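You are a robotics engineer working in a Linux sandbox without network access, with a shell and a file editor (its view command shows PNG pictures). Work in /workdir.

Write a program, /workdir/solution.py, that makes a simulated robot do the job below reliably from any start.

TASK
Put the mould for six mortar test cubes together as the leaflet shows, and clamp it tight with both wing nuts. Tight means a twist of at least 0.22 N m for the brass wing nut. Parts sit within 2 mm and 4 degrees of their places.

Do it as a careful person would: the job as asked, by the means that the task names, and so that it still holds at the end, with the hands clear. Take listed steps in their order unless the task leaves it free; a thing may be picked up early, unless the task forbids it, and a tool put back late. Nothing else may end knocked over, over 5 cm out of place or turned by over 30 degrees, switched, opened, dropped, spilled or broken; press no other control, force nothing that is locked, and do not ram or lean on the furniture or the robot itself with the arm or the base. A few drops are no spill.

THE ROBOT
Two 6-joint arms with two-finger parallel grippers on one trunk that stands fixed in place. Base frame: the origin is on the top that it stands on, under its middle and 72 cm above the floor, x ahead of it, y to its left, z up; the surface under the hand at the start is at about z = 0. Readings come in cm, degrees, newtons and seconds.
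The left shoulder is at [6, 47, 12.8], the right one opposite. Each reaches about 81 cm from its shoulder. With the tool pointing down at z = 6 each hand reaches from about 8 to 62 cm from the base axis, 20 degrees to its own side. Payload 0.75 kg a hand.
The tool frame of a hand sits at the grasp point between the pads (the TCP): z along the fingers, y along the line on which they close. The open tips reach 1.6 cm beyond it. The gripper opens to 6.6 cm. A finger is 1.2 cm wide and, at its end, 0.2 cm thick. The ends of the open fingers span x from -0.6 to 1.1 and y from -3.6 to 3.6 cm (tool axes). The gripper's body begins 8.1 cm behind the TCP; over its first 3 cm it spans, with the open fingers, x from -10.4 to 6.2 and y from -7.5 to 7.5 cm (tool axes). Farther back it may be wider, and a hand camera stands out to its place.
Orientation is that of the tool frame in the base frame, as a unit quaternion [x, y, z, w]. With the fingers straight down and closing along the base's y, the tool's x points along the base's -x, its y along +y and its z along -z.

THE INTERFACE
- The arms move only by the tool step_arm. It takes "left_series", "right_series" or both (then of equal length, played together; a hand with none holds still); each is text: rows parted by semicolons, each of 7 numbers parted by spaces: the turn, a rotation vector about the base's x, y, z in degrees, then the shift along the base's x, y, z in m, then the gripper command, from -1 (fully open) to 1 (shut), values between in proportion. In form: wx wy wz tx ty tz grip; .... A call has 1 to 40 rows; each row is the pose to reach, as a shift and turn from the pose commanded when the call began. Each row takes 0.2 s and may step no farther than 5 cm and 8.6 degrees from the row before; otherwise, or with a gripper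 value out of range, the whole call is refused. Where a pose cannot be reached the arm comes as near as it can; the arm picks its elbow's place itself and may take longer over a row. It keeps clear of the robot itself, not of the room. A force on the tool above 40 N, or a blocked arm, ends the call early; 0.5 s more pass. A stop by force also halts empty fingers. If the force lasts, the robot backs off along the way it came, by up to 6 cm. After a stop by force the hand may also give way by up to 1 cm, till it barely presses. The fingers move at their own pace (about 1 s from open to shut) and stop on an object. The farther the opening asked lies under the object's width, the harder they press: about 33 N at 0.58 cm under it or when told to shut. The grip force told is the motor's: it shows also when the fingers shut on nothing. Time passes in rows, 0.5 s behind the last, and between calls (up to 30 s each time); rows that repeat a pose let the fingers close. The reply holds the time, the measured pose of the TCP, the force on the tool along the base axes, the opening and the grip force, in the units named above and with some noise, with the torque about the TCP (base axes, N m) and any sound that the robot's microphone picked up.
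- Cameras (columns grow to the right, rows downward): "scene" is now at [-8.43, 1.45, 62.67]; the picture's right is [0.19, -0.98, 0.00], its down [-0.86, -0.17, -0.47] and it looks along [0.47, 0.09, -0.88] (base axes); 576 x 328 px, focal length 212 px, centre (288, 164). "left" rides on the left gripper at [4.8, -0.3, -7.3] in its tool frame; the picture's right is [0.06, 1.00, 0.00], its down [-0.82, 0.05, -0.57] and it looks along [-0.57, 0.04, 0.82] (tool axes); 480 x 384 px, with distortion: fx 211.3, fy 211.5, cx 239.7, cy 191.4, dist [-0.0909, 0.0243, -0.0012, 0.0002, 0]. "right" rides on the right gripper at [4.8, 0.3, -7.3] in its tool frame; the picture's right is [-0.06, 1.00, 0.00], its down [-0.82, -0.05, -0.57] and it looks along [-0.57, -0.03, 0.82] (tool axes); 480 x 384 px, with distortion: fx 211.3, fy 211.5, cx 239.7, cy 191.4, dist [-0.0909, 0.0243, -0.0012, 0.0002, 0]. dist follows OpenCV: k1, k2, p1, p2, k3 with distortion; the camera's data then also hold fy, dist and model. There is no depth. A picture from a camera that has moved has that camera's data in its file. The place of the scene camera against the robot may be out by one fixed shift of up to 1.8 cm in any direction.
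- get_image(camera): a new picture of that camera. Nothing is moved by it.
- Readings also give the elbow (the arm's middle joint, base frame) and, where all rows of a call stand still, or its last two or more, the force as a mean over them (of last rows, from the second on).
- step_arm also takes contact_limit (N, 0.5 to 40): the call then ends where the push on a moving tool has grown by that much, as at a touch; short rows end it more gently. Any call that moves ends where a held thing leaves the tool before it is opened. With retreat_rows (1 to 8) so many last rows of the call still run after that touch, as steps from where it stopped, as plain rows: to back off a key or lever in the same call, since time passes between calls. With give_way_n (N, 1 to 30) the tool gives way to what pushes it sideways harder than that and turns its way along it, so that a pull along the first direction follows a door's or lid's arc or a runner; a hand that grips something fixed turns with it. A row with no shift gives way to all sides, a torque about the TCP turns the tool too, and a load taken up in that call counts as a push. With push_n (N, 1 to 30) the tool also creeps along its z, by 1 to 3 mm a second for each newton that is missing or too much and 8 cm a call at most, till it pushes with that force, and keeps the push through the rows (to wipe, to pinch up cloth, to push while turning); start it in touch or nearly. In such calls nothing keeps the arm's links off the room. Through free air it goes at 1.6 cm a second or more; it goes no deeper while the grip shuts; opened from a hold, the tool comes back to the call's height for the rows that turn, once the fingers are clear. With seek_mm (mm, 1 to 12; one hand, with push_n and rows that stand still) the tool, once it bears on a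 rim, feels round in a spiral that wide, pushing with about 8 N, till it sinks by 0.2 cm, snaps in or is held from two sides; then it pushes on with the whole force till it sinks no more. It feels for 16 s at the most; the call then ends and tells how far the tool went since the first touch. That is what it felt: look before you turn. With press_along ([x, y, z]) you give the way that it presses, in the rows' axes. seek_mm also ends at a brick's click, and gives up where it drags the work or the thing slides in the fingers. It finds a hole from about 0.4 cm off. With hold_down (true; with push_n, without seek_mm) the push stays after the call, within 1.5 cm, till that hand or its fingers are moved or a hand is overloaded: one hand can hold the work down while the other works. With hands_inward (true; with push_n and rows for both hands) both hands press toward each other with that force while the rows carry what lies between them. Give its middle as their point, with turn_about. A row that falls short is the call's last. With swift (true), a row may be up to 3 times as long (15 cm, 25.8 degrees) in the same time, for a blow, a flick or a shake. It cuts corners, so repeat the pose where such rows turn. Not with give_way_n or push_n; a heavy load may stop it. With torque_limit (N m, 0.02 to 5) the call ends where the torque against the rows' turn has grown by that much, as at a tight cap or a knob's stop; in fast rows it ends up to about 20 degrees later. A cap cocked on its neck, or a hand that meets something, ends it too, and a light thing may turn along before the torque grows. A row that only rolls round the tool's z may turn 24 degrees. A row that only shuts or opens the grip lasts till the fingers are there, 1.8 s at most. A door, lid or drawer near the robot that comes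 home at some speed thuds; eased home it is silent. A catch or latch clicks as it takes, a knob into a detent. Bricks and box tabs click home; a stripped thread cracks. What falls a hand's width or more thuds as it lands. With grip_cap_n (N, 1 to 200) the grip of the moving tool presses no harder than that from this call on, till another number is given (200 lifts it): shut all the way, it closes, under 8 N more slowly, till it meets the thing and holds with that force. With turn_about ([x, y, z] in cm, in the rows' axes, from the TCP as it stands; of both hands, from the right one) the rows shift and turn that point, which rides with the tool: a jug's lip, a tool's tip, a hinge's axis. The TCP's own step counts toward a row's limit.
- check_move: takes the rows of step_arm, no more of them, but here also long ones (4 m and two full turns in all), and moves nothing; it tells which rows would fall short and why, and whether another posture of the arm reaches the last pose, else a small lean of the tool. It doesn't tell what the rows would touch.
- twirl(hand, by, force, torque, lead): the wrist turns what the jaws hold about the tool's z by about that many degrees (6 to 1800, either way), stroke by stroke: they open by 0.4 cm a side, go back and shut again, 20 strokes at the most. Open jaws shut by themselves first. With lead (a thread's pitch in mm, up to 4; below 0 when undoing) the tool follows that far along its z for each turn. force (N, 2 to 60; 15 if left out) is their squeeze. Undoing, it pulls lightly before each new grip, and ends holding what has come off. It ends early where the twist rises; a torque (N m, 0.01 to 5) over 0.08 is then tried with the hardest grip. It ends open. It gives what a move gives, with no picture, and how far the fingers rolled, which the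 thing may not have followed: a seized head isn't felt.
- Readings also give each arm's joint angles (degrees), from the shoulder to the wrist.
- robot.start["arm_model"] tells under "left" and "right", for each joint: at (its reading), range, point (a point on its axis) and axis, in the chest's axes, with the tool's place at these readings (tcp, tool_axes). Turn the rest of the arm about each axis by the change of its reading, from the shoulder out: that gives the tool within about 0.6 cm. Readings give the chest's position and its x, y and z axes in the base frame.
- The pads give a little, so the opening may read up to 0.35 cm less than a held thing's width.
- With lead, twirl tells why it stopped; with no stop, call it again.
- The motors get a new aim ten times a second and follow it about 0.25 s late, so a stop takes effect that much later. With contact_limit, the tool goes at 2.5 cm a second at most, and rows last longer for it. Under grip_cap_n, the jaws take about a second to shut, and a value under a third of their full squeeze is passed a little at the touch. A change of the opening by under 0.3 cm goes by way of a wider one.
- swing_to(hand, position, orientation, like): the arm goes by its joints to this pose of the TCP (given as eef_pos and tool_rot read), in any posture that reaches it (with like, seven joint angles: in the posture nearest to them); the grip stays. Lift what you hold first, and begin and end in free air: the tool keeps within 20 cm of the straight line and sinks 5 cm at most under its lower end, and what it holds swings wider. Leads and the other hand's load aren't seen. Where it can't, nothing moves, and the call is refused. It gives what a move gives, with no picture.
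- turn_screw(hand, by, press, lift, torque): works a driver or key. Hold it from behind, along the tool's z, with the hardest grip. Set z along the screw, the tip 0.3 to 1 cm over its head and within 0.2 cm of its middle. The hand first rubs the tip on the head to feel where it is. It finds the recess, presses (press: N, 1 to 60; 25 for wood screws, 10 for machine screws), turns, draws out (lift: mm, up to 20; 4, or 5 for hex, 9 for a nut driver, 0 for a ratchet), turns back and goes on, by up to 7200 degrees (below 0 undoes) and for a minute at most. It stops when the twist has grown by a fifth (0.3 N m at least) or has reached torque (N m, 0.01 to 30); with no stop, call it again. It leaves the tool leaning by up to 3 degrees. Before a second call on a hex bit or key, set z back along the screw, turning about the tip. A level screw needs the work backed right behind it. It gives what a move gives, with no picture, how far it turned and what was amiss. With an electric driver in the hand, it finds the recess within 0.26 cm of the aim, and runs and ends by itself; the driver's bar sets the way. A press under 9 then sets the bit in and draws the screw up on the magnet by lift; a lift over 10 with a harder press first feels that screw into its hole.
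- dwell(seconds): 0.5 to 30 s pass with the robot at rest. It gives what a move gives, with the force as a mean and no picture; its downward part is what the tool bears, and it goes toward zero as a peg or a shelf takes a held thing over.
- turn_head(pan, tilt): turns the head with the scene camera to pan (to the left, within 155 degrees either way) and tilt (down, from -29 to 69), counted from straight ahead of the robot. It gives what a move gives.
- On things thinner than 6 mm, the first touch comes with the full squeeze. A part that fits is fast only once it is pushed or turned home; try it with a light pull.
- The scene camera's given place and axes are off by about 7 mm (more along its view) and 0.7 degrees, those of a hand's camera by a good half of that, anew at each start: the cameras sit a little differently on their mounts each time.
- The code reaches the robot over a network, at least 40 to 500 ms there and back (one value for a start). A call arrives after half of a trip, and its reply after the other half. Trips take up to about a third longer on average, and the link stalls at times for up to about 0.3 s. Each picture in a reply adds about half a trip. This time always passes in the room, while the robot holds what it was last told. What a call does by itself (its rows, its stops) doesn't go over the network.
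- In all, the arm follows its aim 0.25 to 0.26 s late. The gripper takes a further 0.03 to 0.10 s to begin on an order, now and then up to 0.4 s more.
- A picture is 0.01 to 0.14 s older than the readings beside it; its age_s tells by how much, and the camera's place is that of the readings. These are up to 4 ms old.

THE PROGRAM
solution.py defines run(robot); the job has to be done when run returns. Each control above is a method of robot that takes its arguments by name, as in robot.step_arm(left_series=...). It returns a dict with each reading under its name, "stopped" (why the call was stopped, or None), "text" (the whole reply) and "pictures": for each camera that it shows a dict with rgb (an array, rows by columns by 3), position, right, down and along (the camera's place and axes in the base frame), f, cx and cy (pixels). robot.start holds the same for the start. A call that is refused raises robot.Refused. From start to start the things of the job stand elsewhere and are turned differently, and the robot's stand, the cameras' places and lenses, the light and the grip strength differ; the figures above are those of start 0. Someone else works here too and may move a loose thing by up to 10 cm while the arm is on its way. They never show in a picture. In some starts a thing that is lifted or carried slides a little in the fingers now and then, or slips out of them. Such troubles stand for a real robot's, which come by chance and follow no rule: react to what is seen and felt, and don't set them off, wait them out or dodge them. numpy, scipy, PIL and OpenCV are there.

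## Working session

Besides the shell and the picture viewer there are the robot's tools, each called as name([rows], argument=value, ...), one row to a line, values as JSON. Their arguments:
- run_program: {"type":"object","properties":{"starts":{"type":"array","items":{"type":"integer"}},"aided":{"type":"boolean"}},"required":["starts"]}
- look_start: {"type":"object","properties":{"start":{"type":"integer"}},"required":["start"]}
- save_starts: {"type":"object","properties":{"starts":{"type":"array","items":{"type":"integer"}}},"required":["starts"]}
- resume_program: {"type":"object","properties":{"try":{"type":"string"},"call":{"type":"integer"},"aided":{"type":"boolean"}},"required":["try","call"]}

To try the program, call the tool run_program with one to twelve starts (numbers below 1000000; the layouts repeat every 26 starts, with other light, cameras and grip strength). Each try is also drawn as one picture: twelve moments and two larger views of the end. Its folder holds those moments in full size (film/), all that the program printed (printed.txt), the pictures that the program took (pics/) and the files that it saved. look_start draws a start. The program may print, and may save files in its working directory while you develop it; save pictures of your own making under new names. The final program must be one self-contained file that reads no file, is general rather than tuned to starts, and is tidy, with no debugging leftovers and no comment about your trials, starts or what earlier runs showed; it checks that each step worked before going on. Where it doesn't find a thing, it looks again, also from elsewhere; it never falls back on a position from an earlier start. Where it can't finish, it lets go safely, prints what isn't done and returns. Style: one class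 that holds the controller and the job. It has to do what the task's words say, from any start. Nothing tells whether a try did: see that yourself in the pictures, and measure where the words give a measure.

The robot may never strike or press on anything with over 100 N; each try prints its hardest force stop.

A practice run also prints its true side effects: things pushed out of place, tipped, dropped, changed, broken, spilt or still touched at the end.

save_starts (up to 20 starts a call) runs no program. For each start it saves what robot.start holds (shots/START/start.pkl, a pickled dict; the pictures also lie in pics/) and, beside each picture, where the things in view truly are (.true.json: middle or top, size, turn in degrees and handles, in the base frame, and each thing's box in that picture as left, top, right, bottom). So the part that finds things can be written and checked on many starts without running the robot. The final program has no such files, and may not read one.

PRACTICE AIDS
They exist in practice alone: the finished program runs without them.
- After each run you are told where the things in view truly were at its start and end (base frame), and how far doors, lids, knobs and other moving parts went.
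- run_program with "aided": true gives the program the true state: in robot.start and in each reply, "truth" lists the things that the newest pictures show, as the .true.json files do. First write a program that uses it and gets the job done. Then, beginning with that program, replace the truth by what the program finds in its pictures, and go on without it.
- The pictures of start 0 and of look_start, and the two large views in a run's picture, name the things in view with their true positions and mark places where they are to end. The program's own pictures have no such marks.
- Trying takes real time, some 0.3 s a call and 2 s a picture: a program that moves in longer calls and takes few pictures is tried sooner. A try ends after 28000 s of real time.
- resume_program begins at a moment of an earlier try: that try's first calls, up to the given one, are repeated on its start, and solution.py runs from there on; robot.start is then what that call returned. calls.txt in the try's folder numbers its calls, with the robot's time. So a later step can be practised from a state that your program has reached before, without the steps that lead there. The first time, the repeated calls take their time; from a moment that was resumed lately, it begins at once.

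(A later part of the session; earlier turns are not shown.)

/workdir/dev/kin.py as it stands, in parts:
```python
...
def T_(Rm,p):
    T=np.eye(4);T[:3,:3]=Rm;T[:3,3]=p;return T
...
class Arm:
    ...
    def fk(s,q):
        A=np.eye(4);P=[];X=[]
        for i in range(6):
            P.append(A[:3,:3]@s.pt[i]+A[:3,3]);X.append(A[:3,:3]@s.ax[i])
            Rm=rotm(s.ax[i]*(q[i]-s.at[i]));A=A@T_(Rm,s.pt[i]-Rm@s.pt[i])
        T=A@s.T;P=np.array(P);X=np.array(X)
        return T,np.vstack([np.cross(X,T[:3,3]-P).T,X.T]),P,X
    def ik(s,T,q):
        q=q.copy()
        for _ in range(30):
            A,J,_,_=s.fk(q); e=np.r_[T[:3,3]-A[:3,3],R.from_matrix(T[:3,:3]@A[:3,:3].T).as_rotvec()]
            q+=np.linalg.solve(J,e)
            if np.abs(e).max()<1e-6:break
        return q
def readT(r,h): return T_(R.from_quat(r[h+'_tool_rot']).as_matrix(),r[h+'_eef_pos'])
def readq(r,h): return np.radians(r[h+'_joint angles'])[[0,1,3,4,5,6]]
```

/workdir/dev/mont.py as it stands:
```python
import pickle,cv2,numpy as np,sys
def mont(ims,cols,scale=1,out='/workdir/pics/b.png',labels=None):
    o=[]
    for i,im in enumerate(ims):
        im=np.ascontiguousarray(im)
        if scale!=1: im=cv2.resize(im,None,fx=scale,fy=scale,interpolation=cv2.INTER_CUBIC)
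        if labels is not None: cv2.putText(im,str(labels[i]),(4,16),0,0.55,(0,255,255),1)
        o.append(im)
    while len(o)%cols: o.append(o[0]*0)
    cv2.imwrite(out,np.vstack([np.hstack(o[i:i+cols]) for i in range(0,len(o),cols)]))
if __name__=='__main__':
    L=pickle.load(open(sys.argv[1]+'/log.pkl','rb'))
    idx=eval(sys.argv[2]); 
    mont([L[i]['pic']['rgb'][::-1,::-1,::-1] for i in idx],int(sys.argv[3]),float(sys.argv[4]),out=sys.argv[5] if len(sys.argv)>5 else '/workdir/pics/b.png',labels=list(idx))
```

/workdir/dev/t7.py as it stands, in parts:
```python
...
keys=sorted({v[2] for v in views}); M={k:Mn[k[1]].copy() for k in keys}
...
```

View /workdir/start0/pics/000_scene.png

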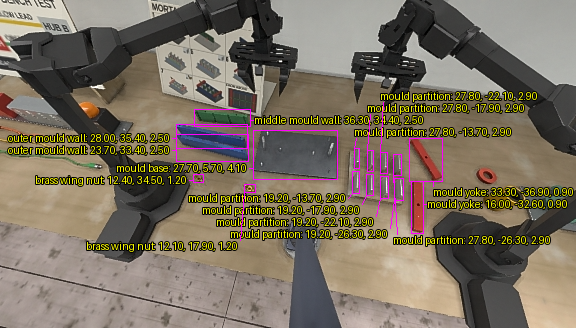

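```bash
cd /workdir; cat dev/t5.py dev/t7.py; python3 - <<'E'
import pickle,json,glob,numpy as np
s=pickle.load(open('shots/0/start.pkl','rb'))
print(s.keys()); print(s['arm_model'])
print(glob.glob('shots/0/pics/*'))
E
```

```text
from geo import *
import pickle
from scipy.optimize import least_squares
np.set_printoptions(precision=2,suppress=True,linewidth=200,floatmode='fixed')
for s in (21,5,8):
    st=pickle.load(open(f'/workdir/runs/006_start{s}/start.pkl','rb')); L=pickle.load(open(f'cams{s}.pkl','rb'))
    for h in('left','right'):
        a=Arm(st,h); l=[x for x in L if x['cam']==h and x['q']>.45]
        M0=inv(readT(st,h))@camT(st['pictures'][h])
        for x in l:
            x['T']=x['C0']@inv(M0); x['j']=a.ik(x['T'],readq(x['read'],h)); T,J,P,X=a.fk(x['j'])
            cm=[(P[1]+P[2])/2,(P[2]+P[4])/2,P[4]*.55+T[:3,3]*.45]; ms=[.8,.9,1.1]
            x['tau']=np.array([sum(m*np.cross(c-P[i],[0,0,-.098])@X[i] for k,(c,m) in enumerate(zip(cm,ms)) if i<=[1,2,5][k]) for i in range(6)])
        def res(p,full=False):
            o=[]
            for x in l:
                T=a.fk(x['j']+p[:6]+np.r_[0,p[12:16],0]*x['tau'])[0]; Tt=x['C']@inv(M0@expm(p[6:12])); e=np.r_[Tt[:3,3]-T[:3,3],R.from_matrix(Tt[:3,:3]@T[:3,:3].T).as_rotvec(degrees=True)]
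                o.append(e)
            o=np.array(o)
            return o if full else np.r_[(o/[.1,.1,.1,.3,.3,.3]).ravel(),p/np.r_[[.03]*6,[.4]*3,[.007]*3,[.01,.02,.05,.05]]]
        p=least_squares(res,np.zeros(16),loss='soft_l1').x; E=res(p,True)
        print(s,h,len(l),'dq',np.degrees(p[:6]),'mount',p[6:9],np.degrees(p[9:12]),'sag',np.degrees(p[12:]),'\n   rms',E.std(0),'max',abs(E).max(0),'tau',l[0]['tau'])
        if s==21 and h=='left':
            for x,e in zip(l[:32],E): print(x['tag'],np.degrees(x['j']),e,np.degrees(np.linalg.solve(a.fk(x['j'])[1],np.r_[e[:3],np.radians(e[3:])])))
from geo import *
import pickle
from mont import mont
np.set_printoptions(precision=3,suppress=True,linewidth=200,floatmode='fixed')
views=[];M0s={'left':[],'right':[]}
for s in range(40):
    st=pickle.load(open(f'/workdir/shots/{s}/start.pkl','rb'))
    for h in('left','right'):
        M0s[h].append(inv(readT(st,h))@camT(st['pictures'][h])); views.append([st['pictures'][h],st[h+'_opening'],(s,h)])
Mn={h:T_(R.from_matrix([m[:3,:3] for m in v]).mean().as_matrix(),np.mean([m[:3,3] for m in v],0)) for h,v in M0s.items()}
for h in Mn: print(h,Mn[h][:3].ravel(),np.std([logm(inv(Mn[h])@m) for m in M0s[h]],0))
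for s in(21,5,8):
    for l in pickle.load(open(f'/workdir/runs/006_start{s}/log.pkl','rb')):
        if l['cam'] and l['tag']=='finger' and l['read']['right_opening']>.3: views.append([l['pic'],l['read']['right_opening'],(s,'right')])
keys=sorted({v[2] for v in views}); M={k:Mn[k[1]].copy() for k in keys}
# lines: two end points; free: the two coordinates across the line
Ln=np.array([[-.3,0,1.35,-1.5,.3,-4.],[-.15,0,1.55,.7,0,1.55],[1.0,.2,1.3,2.5,1.6,-3.],[.35,.1,-1.,-.6,.3,-4.5],[.65,.1,-1.,1.6,.25,-3.8]])
FREE=[(0,1,3,4),(1,2,4,5),(0,1,3,4),(0,1,3,4),(0,1,3,4)]; NP=[16,5,16,8,8]
OUT=np.array([[-1,0,0],[0,0,1],[.5,1,0],[1,0,0],[-1,0,0]],float); POL=[1,1,1,-1,-1]
def pts(Ln,op):
    P=[];D=[];O=[];K=[]
    for g in(1,-1):
        for i,l in enumerate(Ln):
            for t in np.linspace(0,1,NP[i]):
                P.append((l[:3]*(1-t)+l[3:]*t+[0,op/2,0])*[1,g,1]);D.append(unit(l[3:]-l[:3])*[1,g,1]);O.append(OUT[i]*[1,g,1]);K.append(i)
    return map(np.array,(P,D,O,K))
def meas(pic,op,Mk,Rg):
    P,D,Ot,K=pts(Ln,op); Mi=inv(Mk); X=ap(Mi,P); uv=project(pic,X); n=unit((project(pic,ap(Mi,P+.01*D))-uv)[:,::-1]*[1,-1])
    n*=np.sign(((project(pic,ap(Mi,P+.01*Ot))-uv)*n).sum(1))[:,None]; n*=-np.array(POL)[K][:,None]
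    O=np.c_[K,K,uv,n,X,K*0,K*0+1,K]; pos,sc=profile(pic,O,Rg); ok=(uv[:,0]>5)&(uv[:,0]<474)&(uv[:,1]>5)&(uv[:,1]<378)
    if op<3: ok&=K<3
    return O,pos,sc*ok[:,None]*np.where(K>2,2,1)[:,None],P,K
def tipinit(k):
    pic,op=[(v[0],v[1]) for v in views if v[2]==k][0]; rng=np.random.default_rng(0); P,D,Ot,K=pts(Ln,op); m=K<3; P,Ot=P[m],Ot[m]
    g=cv2.GaussianBlur(np.minimum(pic['rgb'].max(2),110).astype(np.float32),(0,0),2); mu=np.zeros(3);sd=np.ones(3)*.5
    for it in range(7):
        xs=mu+sd*rng.standard_normal((600,3)); Mi=inv(Mn[k[1]]); v=0
        for sg in(1,-1):
            uv=project(pic,ap(Mi,(P+sg*.12*Ot)[None]-xs[:,None])).astype(np.float32); v=v+sg*cv2.remap(g,uv[...,0],uv[...,1],1,borderMode=1).sum(1)
        top=xs[np.argsort(-v)[:40]]; mu=top.mean(0); sd=top.std(0)*1.2
    M[k]=Mn[k[1]].copy(); M[k][:3,3]+=mu
for k in keys: tipinit(k)
for it,(Rg,s) in enumerate([(12,5),(12,4),(10,3),(8,3),(6,2),(5,1.5),(4,1),(3,.8),(3,.7),(3,.7)]):
    n=6*len(keys)+20; H=np.zeros((n,n)); b=np.zeros(n); st=[]
    for pic,op,k in views:
        O,pos,sc,P,K=meas(pic,op,M[k],Rg); g=jac(pic,O); J=np.zeros((len(O),n)); i=6*keys.index(k); J[:,i:i+6]=-np.c_[g,np.cross(O[:,6:9],g)]; gl=g@inv(M[k])[:3,:3]
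        for li in range(5):
            for j,f in enumerate(FREE[li]):
                L2=Ln.copy();L2[li,f]+=1e-3; J[:,n-20+4*li+j]=((list(pts(L2,op))[0]-P)*gl).sum(1)*1e3
        w=sc*np.exp(-pos**2/2/s/s); W=w.sum(1)+1e-9; e=(w*pos).sum(1)/W; W=W/(W+.1); H+=(J.T*W)@J/s/s; b+=(J.T*W)@e/s/s; st.append(np.c_[K,e,W])
    for i,k in enumerate(keys):
        j=6*i+np.arange(6); sg=np.repeat([.35,.006],3); H[j,j]+=1/sg**2; b[j]-=logm(inv(Mn[k[1]])@M[k])/sg**2
    j=n-20+np.arange(20); H[j,j]+=1/.1**2; x=np.linalg.solve(H,b)
    for i,k in enumerate(keys): M[k]=M[k]@expm(x[6*i:6*i+6])
    for li in range(5): Ln[li,list(FREE[li])]+=x[n-20+4*li:n-16+4*li if li<4 else None]
st=np.vstack(st); print(Ln,[(round(st[st[:,0]==i,2].mean(),2),round(np.sqrt(np.average(st[st[:,0]==i,1]**2,weights=st[st[:,0]==i,2])),2)) for i in range(5)])
for h in Mn:
    E=np.array([logm(inv(Mn[h])@M[k]) for k in keys if k[1]==h]); E[:,3:]=np.degrees(E[:,3:]); print(h,E.mean(0),E.std(0),abs(E).max(0))
for s in(21,5,8):
    for h in Mn: x=logm(inv(Mn[h])@M[s,h]); print(s,h,x[:3],np.degrees(x[3:]))
pickle.dump((Ln,M,Mn),open('finger.pkl','wb'))
ims=[]
for i in(0,43,84,86):
    pic,op,k=views[i]; O,pos,sc,P,K=meas(pic,op,M[k],3); p2=dict(pic,rgb=(255*(pic['rgb']/255.)**.6).astype(np.uint8)); ims.append(draw(p2,O,None,2)[:540])
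mont(ims,2,1,'/workdir/pics/a.png')
dict_keys(['stopped', 'text', 'clock', 'left_eef_pos', 'left_tool_rot', 'left_contact_force', 'left_wrist_torque', 'left_opening', 'left_grip_force', 'left_joint angles', 'left_elbow', 'right_eef_pos', 'right_tool_rot', 'right_contact_force', 'right_wrist_torque', 'right_opening', 'right_grip_force', 'right_joint angles', 'right_elbow', 'chest position', 'chest axes', 'head pan, tilt', 'pictures', 'arm_model'])
{'left': {'at': [50.75, 10.82, 0.0, 75.38, 0.01, 94.37, 50.67], 'range': [[-175.0, 175.0], [-104.0, 70.0], [0.0, 0.0], [2.0, 178.0], [-175.0, 175.0], [-105.0, 126.0], [-175.0, 175.0]], 'point': [[6.0, 47.0, -4.8], [6.0, 47.0, 0.0], [6.0, 47.0, 0.0], [13.26, 38.11, 28.35], [25.89, 22.65, 29.68], [32.2, 14.93, 30.34], [32.14, 15.01, 19.87]], 'axis': [[0.0, 0.0, -1.0], [0.7744, 0.6327, 0.0], [0.0, 0.0, 0.0], [0.7744, 0.6327, 0.0], [-0.6313, 0.7727, -0.0662], [0.7744, 0.6327, -0.0002], [0.0064, -0.0076, 1.0]], 'slides': [False, False, False, False, False, False, False], 'tcp': [32.08, 15.08, 10.37], 'tool_axes': [[-1.0, 0.0007, 0.0056], [0.0008, 1.0, 0.0076], [-0.0056, 0.0076, -1.0]]}, 'right': {'at': [52.23, 18.88, 0.0, 64.0, -0.01, 97.87, 52.14], 'range': [[-175.0, 175.0], [-104.0, 70.0], [0.0, 0.0], [2.0, 178.0], [-175.0, 175.0], [-105.0, 126.0], [-175.0, 175.0]], 'point': [[6.0, -47.0, -4.8], [6.0, -47.0, 0.0], [6.0, -47.0, 0.0], [15.4, -34.87, 26.46], [27.55, -19.18, 28.94], [33.63, -11.34, 30.18], [33.55, -11.45, 19.71]], 'axis': [[0.0, 0.0, 1.0], [-0.7905, 0.6125, 0.0], [0.0, 0.0, 0.0], [-0.7905, 0.6125, 0.0], [0.6078, 0.7844, 0.124], [-0.7905, 0.6125, -0.0002], [-0.0079, -0.0105, -0.9999]], 'slides': [False, False, False, False, False, False, False], 'tcp': [33.48, -11.55, 10.21], 'tool_axes': [[-1.0, -0.0007, 0.0071], [-0.0007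, 0.9999, -0.0105], [-0.0071, -0.0105, -0.9999]]}}
['shots/0/pics/000_scene.png', 'shots/0/pics/000_left.json', 'shots/0/pics/000_left.png', 'shots/0/pics/000_scene.json', 'shots/0/pics/000_scene.true.json', 'shots/0/pics/000_right.true.json', 'shots/0/pics/000_right.png', 'shots/0/pics/000_left.true.json', 'shots/0/pics/000_right.json']
```

```bash
cd /workdir; python3 - <<'E'
import pickle,json,glob,numpy as np
t=json.load(open('shots/0/pics/000_scene.true.json')); print(str(t)[:900])
for n in range(26):
    t=json.load(open(f'shots/{n}/pics/000_scene.true.json'))
    t=t if isinstance(t,list) else t['things']
    def f(k): return ' '.join('(%.0f,%.0f,%.0f)'%(*a['centre'][:2],a['yaw']) for a in t if k in a['name'])
    P=[a['centre'] for a in t if 'partition' in a['name']]
    print(n,'B',f('base'),'M',f('middle'),'O',f('outer'),'Y',f('yoke'),'N',f('nut'),'R',np.mean(P,0)[:2].round(0),len(P))
E
```

```text
{'time_s': 0.0, 'things': [{'name': 'mould base', 'centre': [27.7, 5.7, 4.1], 'size': [27.0, 16.4, 8.1], 'yaw': -86.0, 'tilt': 0, 'foot_top_z': [0.0, 8.1], 'box': [253, 130, 337, 179]}, {'name': 'outer mould wall', 'centre': [23.7, 33.4, 2.5], 'size': [24.0, 1.2, 5.0], 'yaw': -95.0, 'tilt': 0, 'foot_top_z': [0.0, 5.0], 'box': [176, 134, 248, 161]}, {'name': 'outer mould wall', 'centre': [28.0, 35.4, 2.5], 'size': [24.0, 1.2, 5.0], 'yaw': -93.0, 'tilt': 0, 'foot_top_z': [0.0, 5.0], 'box': [176, 124, 247, 148]}, {'name': 'middle mould wall', 'centre': [36.3, 34.4, 2.5], 'size': [19.0, 1.2, 5.0], 'yaw': -87.0, 'tilt': 0, 'foot_top_z': [0.0, 5.0], 'box': [194, 109, 250, 126]}, {'name': 'mould partition', 'centre': [19.2, -13.7, 2.9], 'size': [0.6, 5.5, 5.0], 'yaw': -90.0, 'tilt': 0, 'foot_top_z': [0.4, 5.4], 'box': [352, 171, 359, 193]}, {'name': 'mould partition', 'centre':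 [19.2, -17.9, 2.
0 B (28,6,-86) M (36,34,-87) O (24,33,-95) (28,35,-93) Y (16,-33,-95) (33,-37,-66) N (12,18,-114) (12,34,-118) R [ 24. -20.] 8
1 B (21,-1,-90) M (28,33,-89) O (24,28,-90) (39,18,-97) Y (21,-36,-94) (25,-48,-101) N (10,21,-127) (5,19,-126) R [ 24. -25.] 8
2 B (32,-1,-97) M (33,31,-86) O (27,32,-92) (42,29,-83) Y (39,-38,-89) (36,-47,-102) N (14,16,-112) (19,19,-76) R [ 28. -25.] 8
3 B (26,-0,-81) M (31,34,-107) O (22,30,-92) (37,28,-88) Y (21,-38,-94) (38,-44,-80) N (10,9,-56) (7,20,-82) R [ 24. -25.] 8
4 B (26,10,-99) M (46,29,-90) O (42,35,-89) (29,42,-104) Y (32,-27,-88) (35,-34,-82) N (12,26,-73) (21,41,-127) R [ 28. -15.] 8
5 B (30,0,-103) M (45,28,-60) O (26,30,-93) (33,29,-89) Y (28,-38,-84) (25,-46,-113) N (16,17,-118) (10,21,-99) R [ 28. -25.] 8
6 B (28,9,-89) M (38,37,-86) O (30,42,-94) (46,38,-95) Y (37,-28,-94) (42,-34,-98) N (24,30,-84) (12,26,-95) R [ 28. -15.] 8
7 B (31,-0,-96) M (49,28,-78) O (29,30,-87) (42,30,-86) Y (32,-38,-91) (38,-44,-90) N (18,15,-113) (15,21,-52) R [ 28. -25.] 8
8 B (27,4,-96) M (34,32,-104) O (23,35,-92) (27,35,-95) Y (29,-32,-89) (24,-38,-99) N (14,16,-67) (7,27,-87) R [ 24. -20.] 8
9 B (20,-0,-97) M (26,32,-95) O (22,33,-90) (42,23,-114) Y (29,-36,-91) (22,-48,-75) N (12,18,-73) (12,28,-121) R [ 24. -25.] 8
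10 B (31,-1,-100) M (46,28,-80) O (27,34,-82) (34,28,-86) Y (28,-37,-100) (30,-48,-99) N (16,22,-116) (16,16,-85) R [ 28. -25.] 8
11 B (29,12,-88) M (51,35,-96) O (28,40,-96) (33,39,-92) Y (23,-28,-85) (27,-37,-94) N (18,28,-91) (20,34,-108) R [ 28. -15.] 8
12 B (25,-0,-86) M (36,25,-82) O (13,22,-87) (27,30,-93) Y (34,-37,-85) (32,-47,-67) N (9,9,-94) (21,21,-60) R [ 24. -25.] 8
13 B (23,0,-104) M (30,30,-105) O (22,30,-92) (39,21,-103) Y (31,-38,-97) (26,-43,-96) N (11,19,-93) (6,21,-113) R [ 24. -25.] 8
14 B (30,1,-91) M (45,30,-69) O (26,30,-93) (34,30,-89) Y (36,-36,-87) (25,-47,-63) N (18,20,-86) (16,27,-104) R [ 28. -25.] 8
15 B (26,14,-94) M (32,46,-94) O (25,47,-90) (41,41,-79) Y (38,-24,-93) (18,-31,-52) N (13,24,-69) (4,31,-65) R [ 24. -10.] 8
16 B (22,6,-87) M (34,34,-104) O (24,38,-98) (40,25,-92) Y (22,-32,-98) (36,-39,-90) N (10,25,-113) (16,26,-121) R [ 24. -20.] 8
17 B (25,10,-99) M (38,43,-88) O (29,38,-87) (46,30,-76) Y (28,-28,-92) (33,-38,-74) N (14,31,-70) (9,24,-100) R [ 28. -15.] 8
18 B (24,0,-95) M (44,31,-57) O (25,28,-90) (30,32,-77) Y (33,-38,-95) (33,-46,-93) N (17,20,-105) (14,30,-118) R [ 28. -25.] 8
19 B (21,4,-82) M (29,37,-98) O (23,37,-93) (40,27,-99) Y (31,-32,-82) (36,-42,-56) N (11,27,-88) (7,20,-69) R [ 24. -20.] 8
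20 B (26,-0,-81) M (29,31,-89) O (23,30,-84) (37,28,-87) Y (26,-37,-78) (37,-46,-104) N (7,16,-85) (17,20,-94) R [ 24. -25.] 8
21 B (30,-1,-91) M (37,27,-87) O (30,30,-88) (42,29,-86) Y (30,-38,-89) (36,-45,-109) N (14,8,-108) (14,22,-60) R [ 28. -25.] 8
22 B (31,-0,-95) M (35,34,-90) O (17,25,-100) (28,33,-77) Y (29,-37,-95) (46,-31,-77) N (32,18,-115) (22,28,-84) R [ 28. -25.] 8
23 B (30,-1,-97) M (40,26,-92) O (28,31,-99) (34,34,-87) Y (30,-36,-87) (38,-44,-79) N (12,8,-58) (14,25,-93) R [ 28. -25.] 8
24 B (26,11,-85) M (48,36,-99) O (26,40,-86) (35,40,-90) Y (27,-28,-94) (21,-36,-109) N (19,29,-99) (19,40,-120) R [ 28. -15.] 8
25 B (27,1,-82) M (47,28,-83) O (28,32,-86) (43,30,-90) Y (27,-37,-85) (25,-44,-94) N (18,21,-111) (10,23,-111) R [ 28. -25.] 8
```

```bash
cd /workdir; python3 - <<'E'
import sys; sys.path.insert(0,'dev')
from mont import mont
import cv2
mont([cv2.imread(f'shots/{n}/pics/000_scene.png')[60:260,110:490] for n in range(0,40,2)],4,1,'pics/a.png',labels=list(range(0,40,2)))
import pickle
L=pickle.load(open('runs/006_start21/log.pkl','rb')); print(L[0]['read'])
E
python3 dev/mont.py runs/005_start21 'range(0,34,3)' 4 0.8 pics/b.png
```

```text
{'stopped': None, 'clock': 5.9, 'left_eef_pos': [30.14, 2.17, 11.17], 'left_tool_rot': [0.702, 0.708, -0.068, 0.039], 'left_contact_force': [9.8, -15.8, 2.3], 'left_wrist_torque': [0.4, 0.11, -0.05], 'left_opening': 6.61, 'left_grip_force': 0.1, 'left_joint angles': [59.2, 27.8, 0.0, 73.1, 6.6, 73.0, -31.9], 'left_elbow': [15.95, 30.41, 36.58], 'right_eef_pos': [28.03, -24.97, 21.64], 'right_tool_rot': [0.0, 1.0, -0.008, -0.005], 'right_contact_force': [7.4, 8.5, 3.4], 'right_wrist_torque': [-0.11, 0.21, 0.0], 'right_opening': 6.6, 'right_grip_force': 0.1, 'right_joint angles': [45.1, -8.3, 0.0, 101.6, -0.1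, 87.8, 45.1], 'right_elbow': [7.13, -45.72, 43.2], "left joints allow a turn about the tool's z of": [140.0, -200.0], 'chest position': [-0.0, -0.01, 12.79], 'chest axes': [[1.0, 0.0, 0.0], [0.0, 1.0, 0.0], [0.0, 0.0, 1.0]], 'head pan, tilt': [-1.5, 57.2]}
```

View /workdir/pics/a.png

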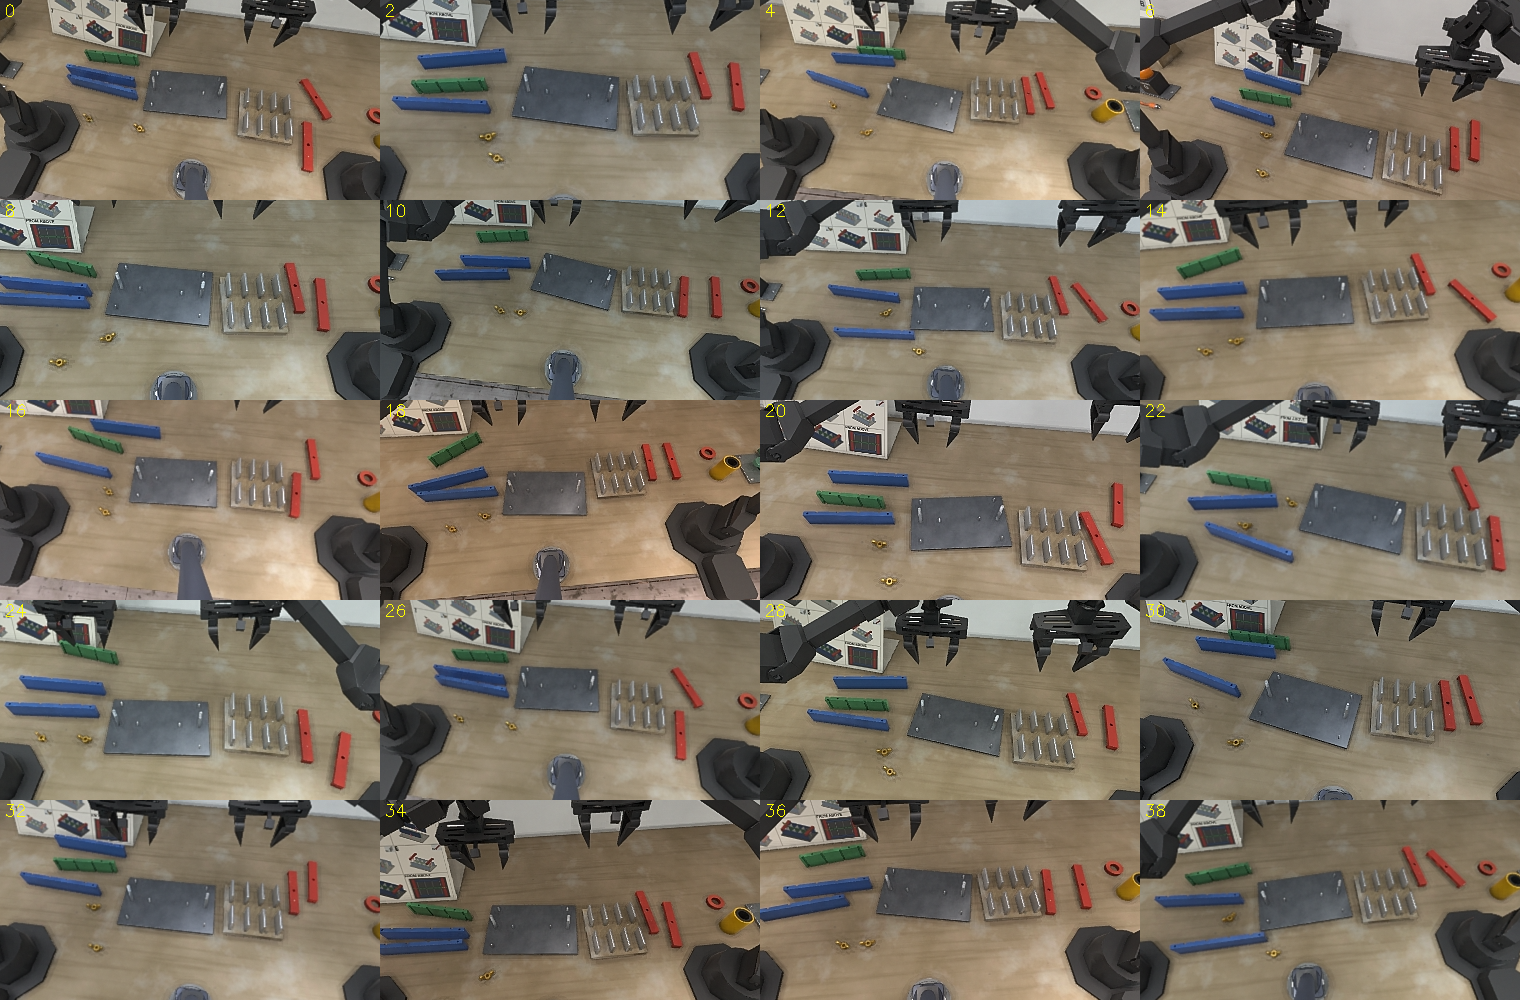

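View /workdir/pics/b.png

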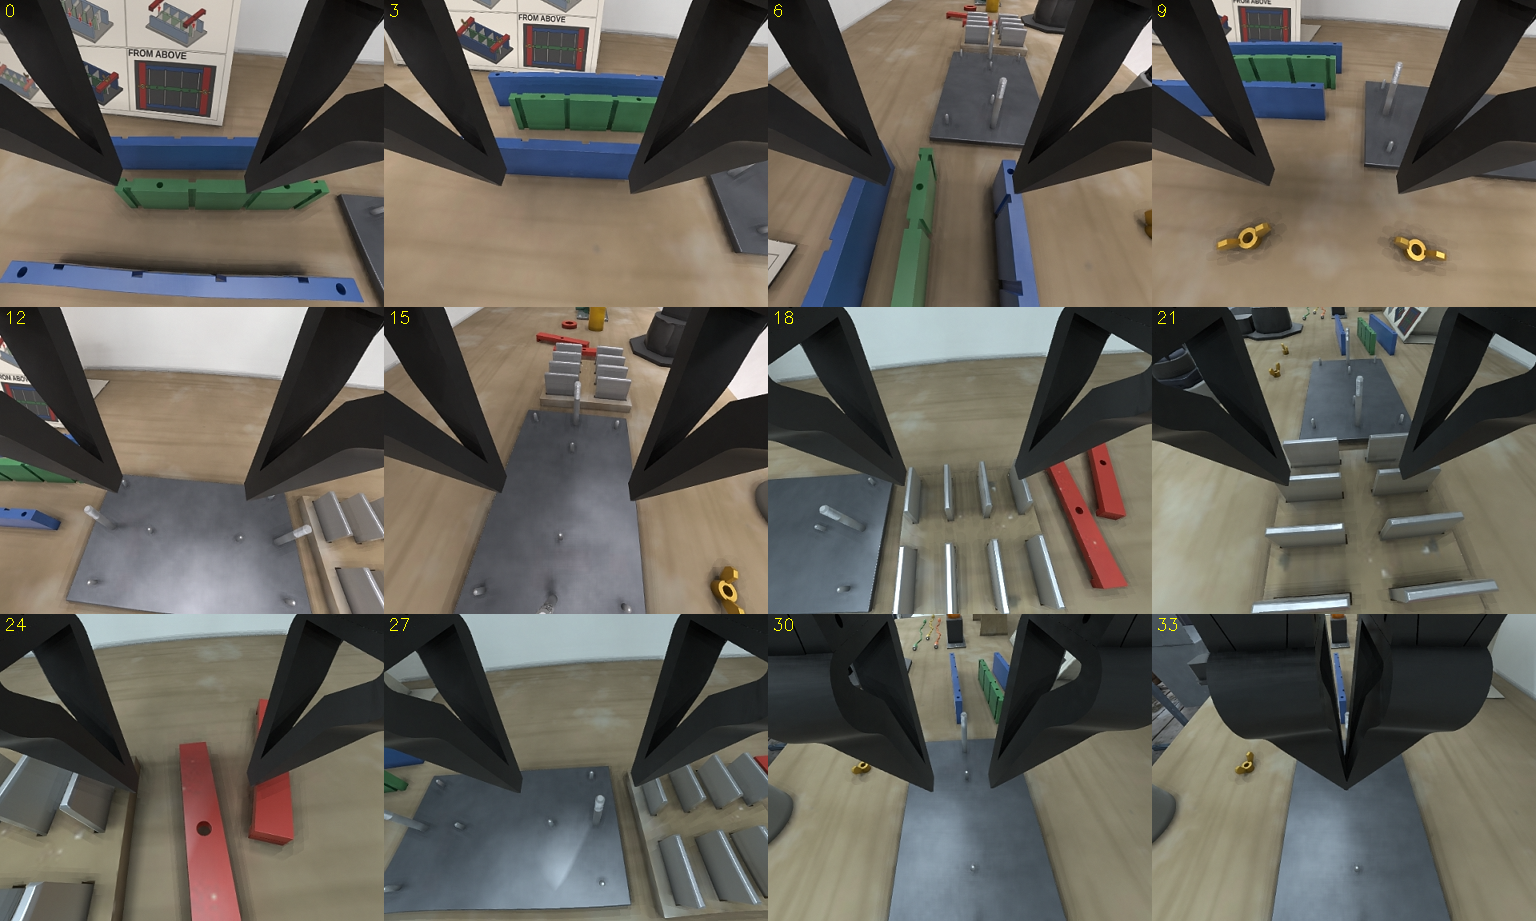

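```bash
cd /workdir/dev; rm -f b21.pkl b21b.pkl; cat > t8.py <<'E'
from kin import *
import pickle
np.set_printoptions(precision=2,suppress=True,linewidth=200,floatmode='fixed')
for s in (21,5,8):
    st=pickle.load(open(f'/workdir/runs/006_start{s}/start.pkl','rb')); L=[l for l in pickle.load(open(f'/workdir/runs/006_start{s}/log.pkl','rb')) if l['cam'] is None and l['hand']=='left']
    a=Arm(st,'left'); E=[];Tq=[];Q=[];D=[]
    for l in L:
        r=l['read']; q=a.ik(readT(r,'left'),readq(r,'left')); qc=a.ik(T_(R.from_quat(l['cmd'][1]).as_matrix(),l['cmd'][0]),q)
        J=a.fk(q)[1]; tau=J.T@np.r_[np.array(r['left_contact_force'])/100,r['left_wrist_torque']]
        E.append(np.degrees(qc-q));Tq.append(tau);Q.append(np.degrees(q)); D.append(np.degrees(q-readq(r,'left')))
    E,Tq,Q,D=map(np.array,(E,Tq,Q,D)); m=np.array([l['tag'].startswith('step') for l in L])
    print(s,'ik-read',D.mean(0),D.std(0))
    for i in range(6):
        p=np.polyfit(E[m,i],Tq[m,i],1); print(' j',i,'Nm/deg %.3f'%p[0],'res %.3f'%np.std(Tq[m,i]-np.polyval(p,E[m,i])),'tau range',np.percentile(Tq[m,i],[3,97]),'lag range',np.percentile(E[m,i],[3,97]))
    if s==21:
        for l,e,t,q in list(zip(L,E,Tq,Q))[0:83:2]: print(l['tag'],q,e,t)
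E
python3 t8.py
```

```text
21 ik-read [-0.01  0.01 -0.03 -0.03  0.02 -0.02] [0.04 0.05 0.07 0.06 0.07 0.07]
 j 0 Nm/deg -1.586 res 0.340 tau range [-0.72  0.67] lag range [0.41 0.81]
 j 1 Nm/deg 0.356 res 1.631 tau range [-1.69  3.10] lag range [-1.79  0.71]
 j 2 Nm/deg -9.325 res 1.033 tau range [-5.39  5.42] lag range [-0.17  0.96]
 j 3 Nm/deg -0.216 res 0.188 tau range [-0.29  0.30] lag range [-1.66 -1.31]
 j 4 Nm/deg 7.684 res 1.054 tau range [-3.93  3.43] lag range [-1.93 -1.23]
 j 5 Nm/deg -0.123 res 0.030 tau range [-0.08  0.06] lag range [0.40 1.00]
arrive [ 59.18  27.75  73.15   6.70  72.95 -31.99] [ 0.75 -1.52  0.99 -1.45 -1.88  0.55] [-0.53 -1.07 -5.05 -0.05 -3.34 -0.02]
dwell [ 59.23  27.61  73.29   6.67  72.83 -31.94] [ 0.70 -1.37  0.85 -1.41 -1.76  0.50] [-0.11  0.06 -3.21  0.06 -2.45  0.02]
step0 [ 59.22  27.59  73.27   6.67  72.89 -32.11] [ 0.50 -1.14  0.53 -1.39 -1.67  0.47] [-0.35 -0.56 -3.26 -0.08 -2.16  0.01]
step0 [ 59.10  27.58  73.21   6.68  72.97 -32.23] [ 0.42 -0.92  0.24 -1.38 -1.60  0.39] [ 0.27  1.83  0.91 -0.07 -0.10 -0.01]
step0 [ 58.69  27.49  72.74   6.71  72.99 -32.69] [ 0.43 -0.41  0.01 -1.35 -1.31  0.46] [ 0.78  2.31  3.80 -0.01  1.78  0.03]
step0 [ 58.30  27.50  72.19   6.66  73.23 -33.02] [ 0.41  0.02 -0.16 -1.25 -1.23  0.40] [ 0.36  2.36  4.79 -0.24  2.57  0.02]
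step0 [ 58.36  27.50  72.23   6.81  73.28 -33.17] [ 0.76 -0.42  0.52 -1.45 -1.60  0.93] [-0.71 -1.38 -3.45 -0.17 -1.98 -0.02]
step0 [ 58.78  27.49  72.72   6.76  73.23 -32.76] [ 0.74 -0.84  0.73 -1.45 -1.86  0.92] [-0.37 -1.57 -4.46  0.06 -2.64 -0.08]
step0 [ 59.24  27.45  73.34   6.77  72.82 -32.20] [ 0.69 -1.21  0.79 -1.52 -1.75  0.76] [-0.71 -1.32 -4.99  0.01 -3.16 -0.03]
step0 [ 59.54  27.44  73.84   6.86  72.75 -32.03] [ 0.81 -1.61  0.97 -1.66 -1.98  1.00] [-0.89 -0.62 -5.14 -0.02 -3.58 -0.00]
step0 [ 60.03  27.25  74.56   6.77  72.42 -31.56] [ 0.73 -1.82  0.90 -1.63 -1.93  0.94] [-0.63 -0.17 -5.21  0.16 -3.87  0.02]
step0 [ 59.95  27.04  74.75   6.71  72.21 -31.48] [ 0.39 -1.22  0.05 -1.51 -1.43  0.45] [ 0.67  2.14  0.82  0.28 -0.42  0.06]
step0 [ 59.49  27.00  74.07   6.71  72.39 -31.90] [ 0.44 -0.77  0.06 -1.46 -1.32  0.46] [0.68 2.70 2.52 0.13 0.60 0.06]
step1 [ 59.36  27.01  73.93   6.72  72.54 -32.01] [ 0.45 -1.13  0.79 -1.45 -1.68  0.42] [-0.24  0.13 -2.66  0.04 -2.19  0.05]
step1 [ 59.17  26.94  74.59   6.76  72.44 -32.25] [ 0.52 -1.42  0.70 -1.45 -1.80  0.52] [ 0.11 -0.55 -5.22  0.27 -3.70  0.05]
step1 [ 58.93  26.52  75.71   6.74  72.03 -32.54] [ 0.51 -1.70  0.72 -1.39 -1.79  0.51] [ 0.18 -0.24 -5.41  0.28 -3.93 -0.00]
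step1 [ 58.67  26.07  76.48   6.82  71.86 -33.02] [ 0.53 -1.94  1.06 -1.41 -2.02  0.69] [-0.23 -0.15 -5.10  0.12 -3.70  0.03]
step1 [ 58.71  25.92  76.52   6.76  71.74 -32.96] [ 0.74 -1.10 -0.10 -1.40 -1.50  0.93] [-0.03  3.35  2.57 -0.28  0.38 -0.06]
step1 [ 58.87  25.89  75.37   6.75  72.06 -32.64] [ 0.82 -0.36 -0.08 -1.45 -1.41  0.90] [-0.61  2.80  3.91 -0.57  1.57 -0.08]
step1 [ 59.15  25.91  74.30   6.77  72.36 -32.44] [ 0.78  0.33 -0.16 -1.51 -1.29  1.00] [ 0.00  2.13  5.13 -0.29  2.91 -0.06]
step1 [ 59.45  26.26  73.13   6.85  72.74 -32.01] [ 0.72  0.70 -0.17 -1.65 -1.24  0.86] [-0.16  1.53  5.47 -0.30  3.45 -0.03]
step1 [ 59.60  26.92  72.00   6.81  73.18 -31.80] [ 0.80  0.76 -0.25 -1.66 -1.23  0.93] [ 0.00  1.57  5.42 -0.23  3.43 -0.03]
step1 [ 59.61  26.95  72.24   6.87  73.15 -31.82] [ 0.55  0.01  0.72 -1.67 -1.64  0.66] [ 0.12 -2.01 -2.76  0.30 -1.15  0.09]
step1 [ 59.47  26.93  73.17   6.73  72.99 -31.91] [ 0.46 -0.70  0.96 -1.48 -1.92  0.47] [ 0.39 -1.49 -3.86  0.40 -2.17  0.03]
step2 [ 59.45  26.88  73.34   6.72  72.89 -31.86] [ 0.48 -0.72  0.52 -1.48 -1.48  0.45] [-0.22  0.59 -0.49 -0.02 -0.83  0.01]
step2 [ 59.41  26.87  73.35   6.87  72.98 -31.93] [ 0.52 -0.78  0.25 -1.64 -1.23  0.55] [ 0.12  1.37  0.31  0.07 -0.63  0.00]
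step2 [ 59.44  26.80  73.05   6.74  73.84 -31.96] [ 0.49 -0.85 -0.00 -1.53 -1.40  0.65] [ 0.28  2.76  3.07 -0.04  0.93 -0.01]
step2 [ 59.38  26.78  72.37   6.72  74.55 -31.93] [ 0.55 -0.96  0.12 -1.53 -1.42  0.69] [-0.03  3.20  3.29 -0.16  0.91 -0.00]
step2 [ 59.35  26.76  72.28   6.76  74.29 -31.90] [ 0.58 -0.81  0.76 -1.55 -1.85  0.59] [ 0.25 -0.57 -2.79  0.30 -1.76  0.03]
step2 [ 59.30  26.75  72.67   6.83  73.67 -31.94] [ 0.63 -0.66  0.93 -1.60 -1.92  0.57] [-0.71 -1.57 -3.38 -0.04 -1.76  0.02]
step2 [ 59.30  26.62  73.59   6.80  72.66 -32.04] [ 0.63 -0.39  0.55 -1.55 -1.59  0.60] [-0.37 -1.86 -3.94  0.11 -2.08  0.05]
step2 [ 59.38  26.71  73.97   6.70  72.21 -31.90] [ 0.55 -0.32  0.69 -1.42 -1.82  0.40] [-0.04 -1.47 -3.10  0.14 -1.55  0.01]
step2 [ 59.32  26.71  74.41   6.81  71.65 -32.13] [ 0.61 -0.15  0.76 -1.51 -1.93  0.56] [-0.01 -1.65 -3.08  0.10 -1.45 -0.01]
step2 [ 59.33  26.66  74.49   6.75  71.87 -32.09] [ 0.60 -0.26  0.17 -1.47 -1.47  0.59] [0.59 1.75 2.96 0.07 1.32 0.04]
step2 [ 59.35  26.64  74.11   6.76  72.38 -32.11] [ 0.58 -0.40  0.03 -1.51 -1.31  0.67] [ 0.22  2.79  4.14 -0.13  1.81  0.01]
wander [60.57 20.74 78.43 -6.56 70.45 31.75] [ 0.14 -0.89 -0.49 -0.73  0.22  0.65] [ 0.45 -0.06 -4.41 -0.14 -3.66 -0.01]
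wander [ 66.65  31.80  59.76 -12.45  84.59  66.80] [-0.00 -1.00 -0.86  0.04  0.40  0.33] [ 1.22 -0.86 -6.03  0.01 -4.88 -0.03]
wander [59.92 11.71 97.23  2.03 48.19 -1.73] [ 0.44 -1.04  0.45 -2.25 -1.43  2.16] [ 0.08  0.38 -4.44  0.18 -2.74  0.04]
wander [67.79 17.88 83.65 -7.82 76.70 69.32] [ 0.07 -0.50 -0.54  0.48 -0.01  0.02] [ 0.16 -0.19 -5.22 -0.40 -3.56 -0.05]
wander [63.09 15.81 86.27  0.92 68.12  2.55] [ 0.70  1.21 -0.40 -1.61 -0.73  1.41] [-0.56  1.22  4.52 -0.14  2.59  0.03]
wander [61.82 33.46 52.24 -1.46 93.00 61.34] [-0.19  1.40 -1.46  0.21  0.69  0.16] [-0.18  2.46  6.05 -0.10  4.40 -0.00]
wander [66.98 22.68 76.42  0.70 78.42  6.91] [ 0.28  1.02  0.09 -0.99 -0.84  0.36] [ 0.67 -1.11  0.81  0.14  1.14  0.01]
5 ik-read [-0.01 -0.00  0.03  0.04 -0.02 -0.00] [0.04 0.05 0.07 0.06 0.08 0.07]
 j 0 Nm/deg -1.057 res 0.368 tau range [-0.69  0.56] lag range [0.39 0.77]
 j 1 Nm/deg 0.269 res 1.650 tau range [-1.97  3.19] lag range [-1.52  0.55]
 j 2 Nm/deg -9.510 res 1.599 tau range [-5.64  5.35] lag range [-0.18  0.86]
 j 3 Nm/deg -0.016 res 0.154 tau range [-0.26  0.27] lag range [-1.65 -1.35]
 j 4 Nm/deg 6.928 res 1.439 tau range [-3.90  3.28] lag range [-1.91 -1.19]
 j 5 Nm/deg -0.083 res 0.024 tau range [-0.05  0.04] lag range [0.55 1.08]
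8 ik-read [ 0.01  0.00 -0.02 -0.01 -0.00  0.01] [0.04 0.04 0.06 0.07 0.07 0.08]
 j 0 Nm/deg -1.476 res 0.279 tau range [-0.63  0.60] lag range [0.25 0.78]
 j 1 Nm/deg 0.089 res 1.520 tau range [-2.17  2.71] lag range [-1.47  0.74]
 j 2 Nm/deg -8.727 res 1.400 tau range [-5.13  5.72] lag range [-0.75  0.52]
 j 3 Nm/deg 0.474 res 0.183 tau range [-0.29  0.38] lag range [-1.34 -1.06]
 j 4 Nm/deg 6.803 res 1.290 tau range [-3.22  3.06] lag range [-1.26 -0.61]
 j 5 Nm/deg -0.029 res 0.024 tau range [-0.05  0.04] lag range [0.33 1.10]
```

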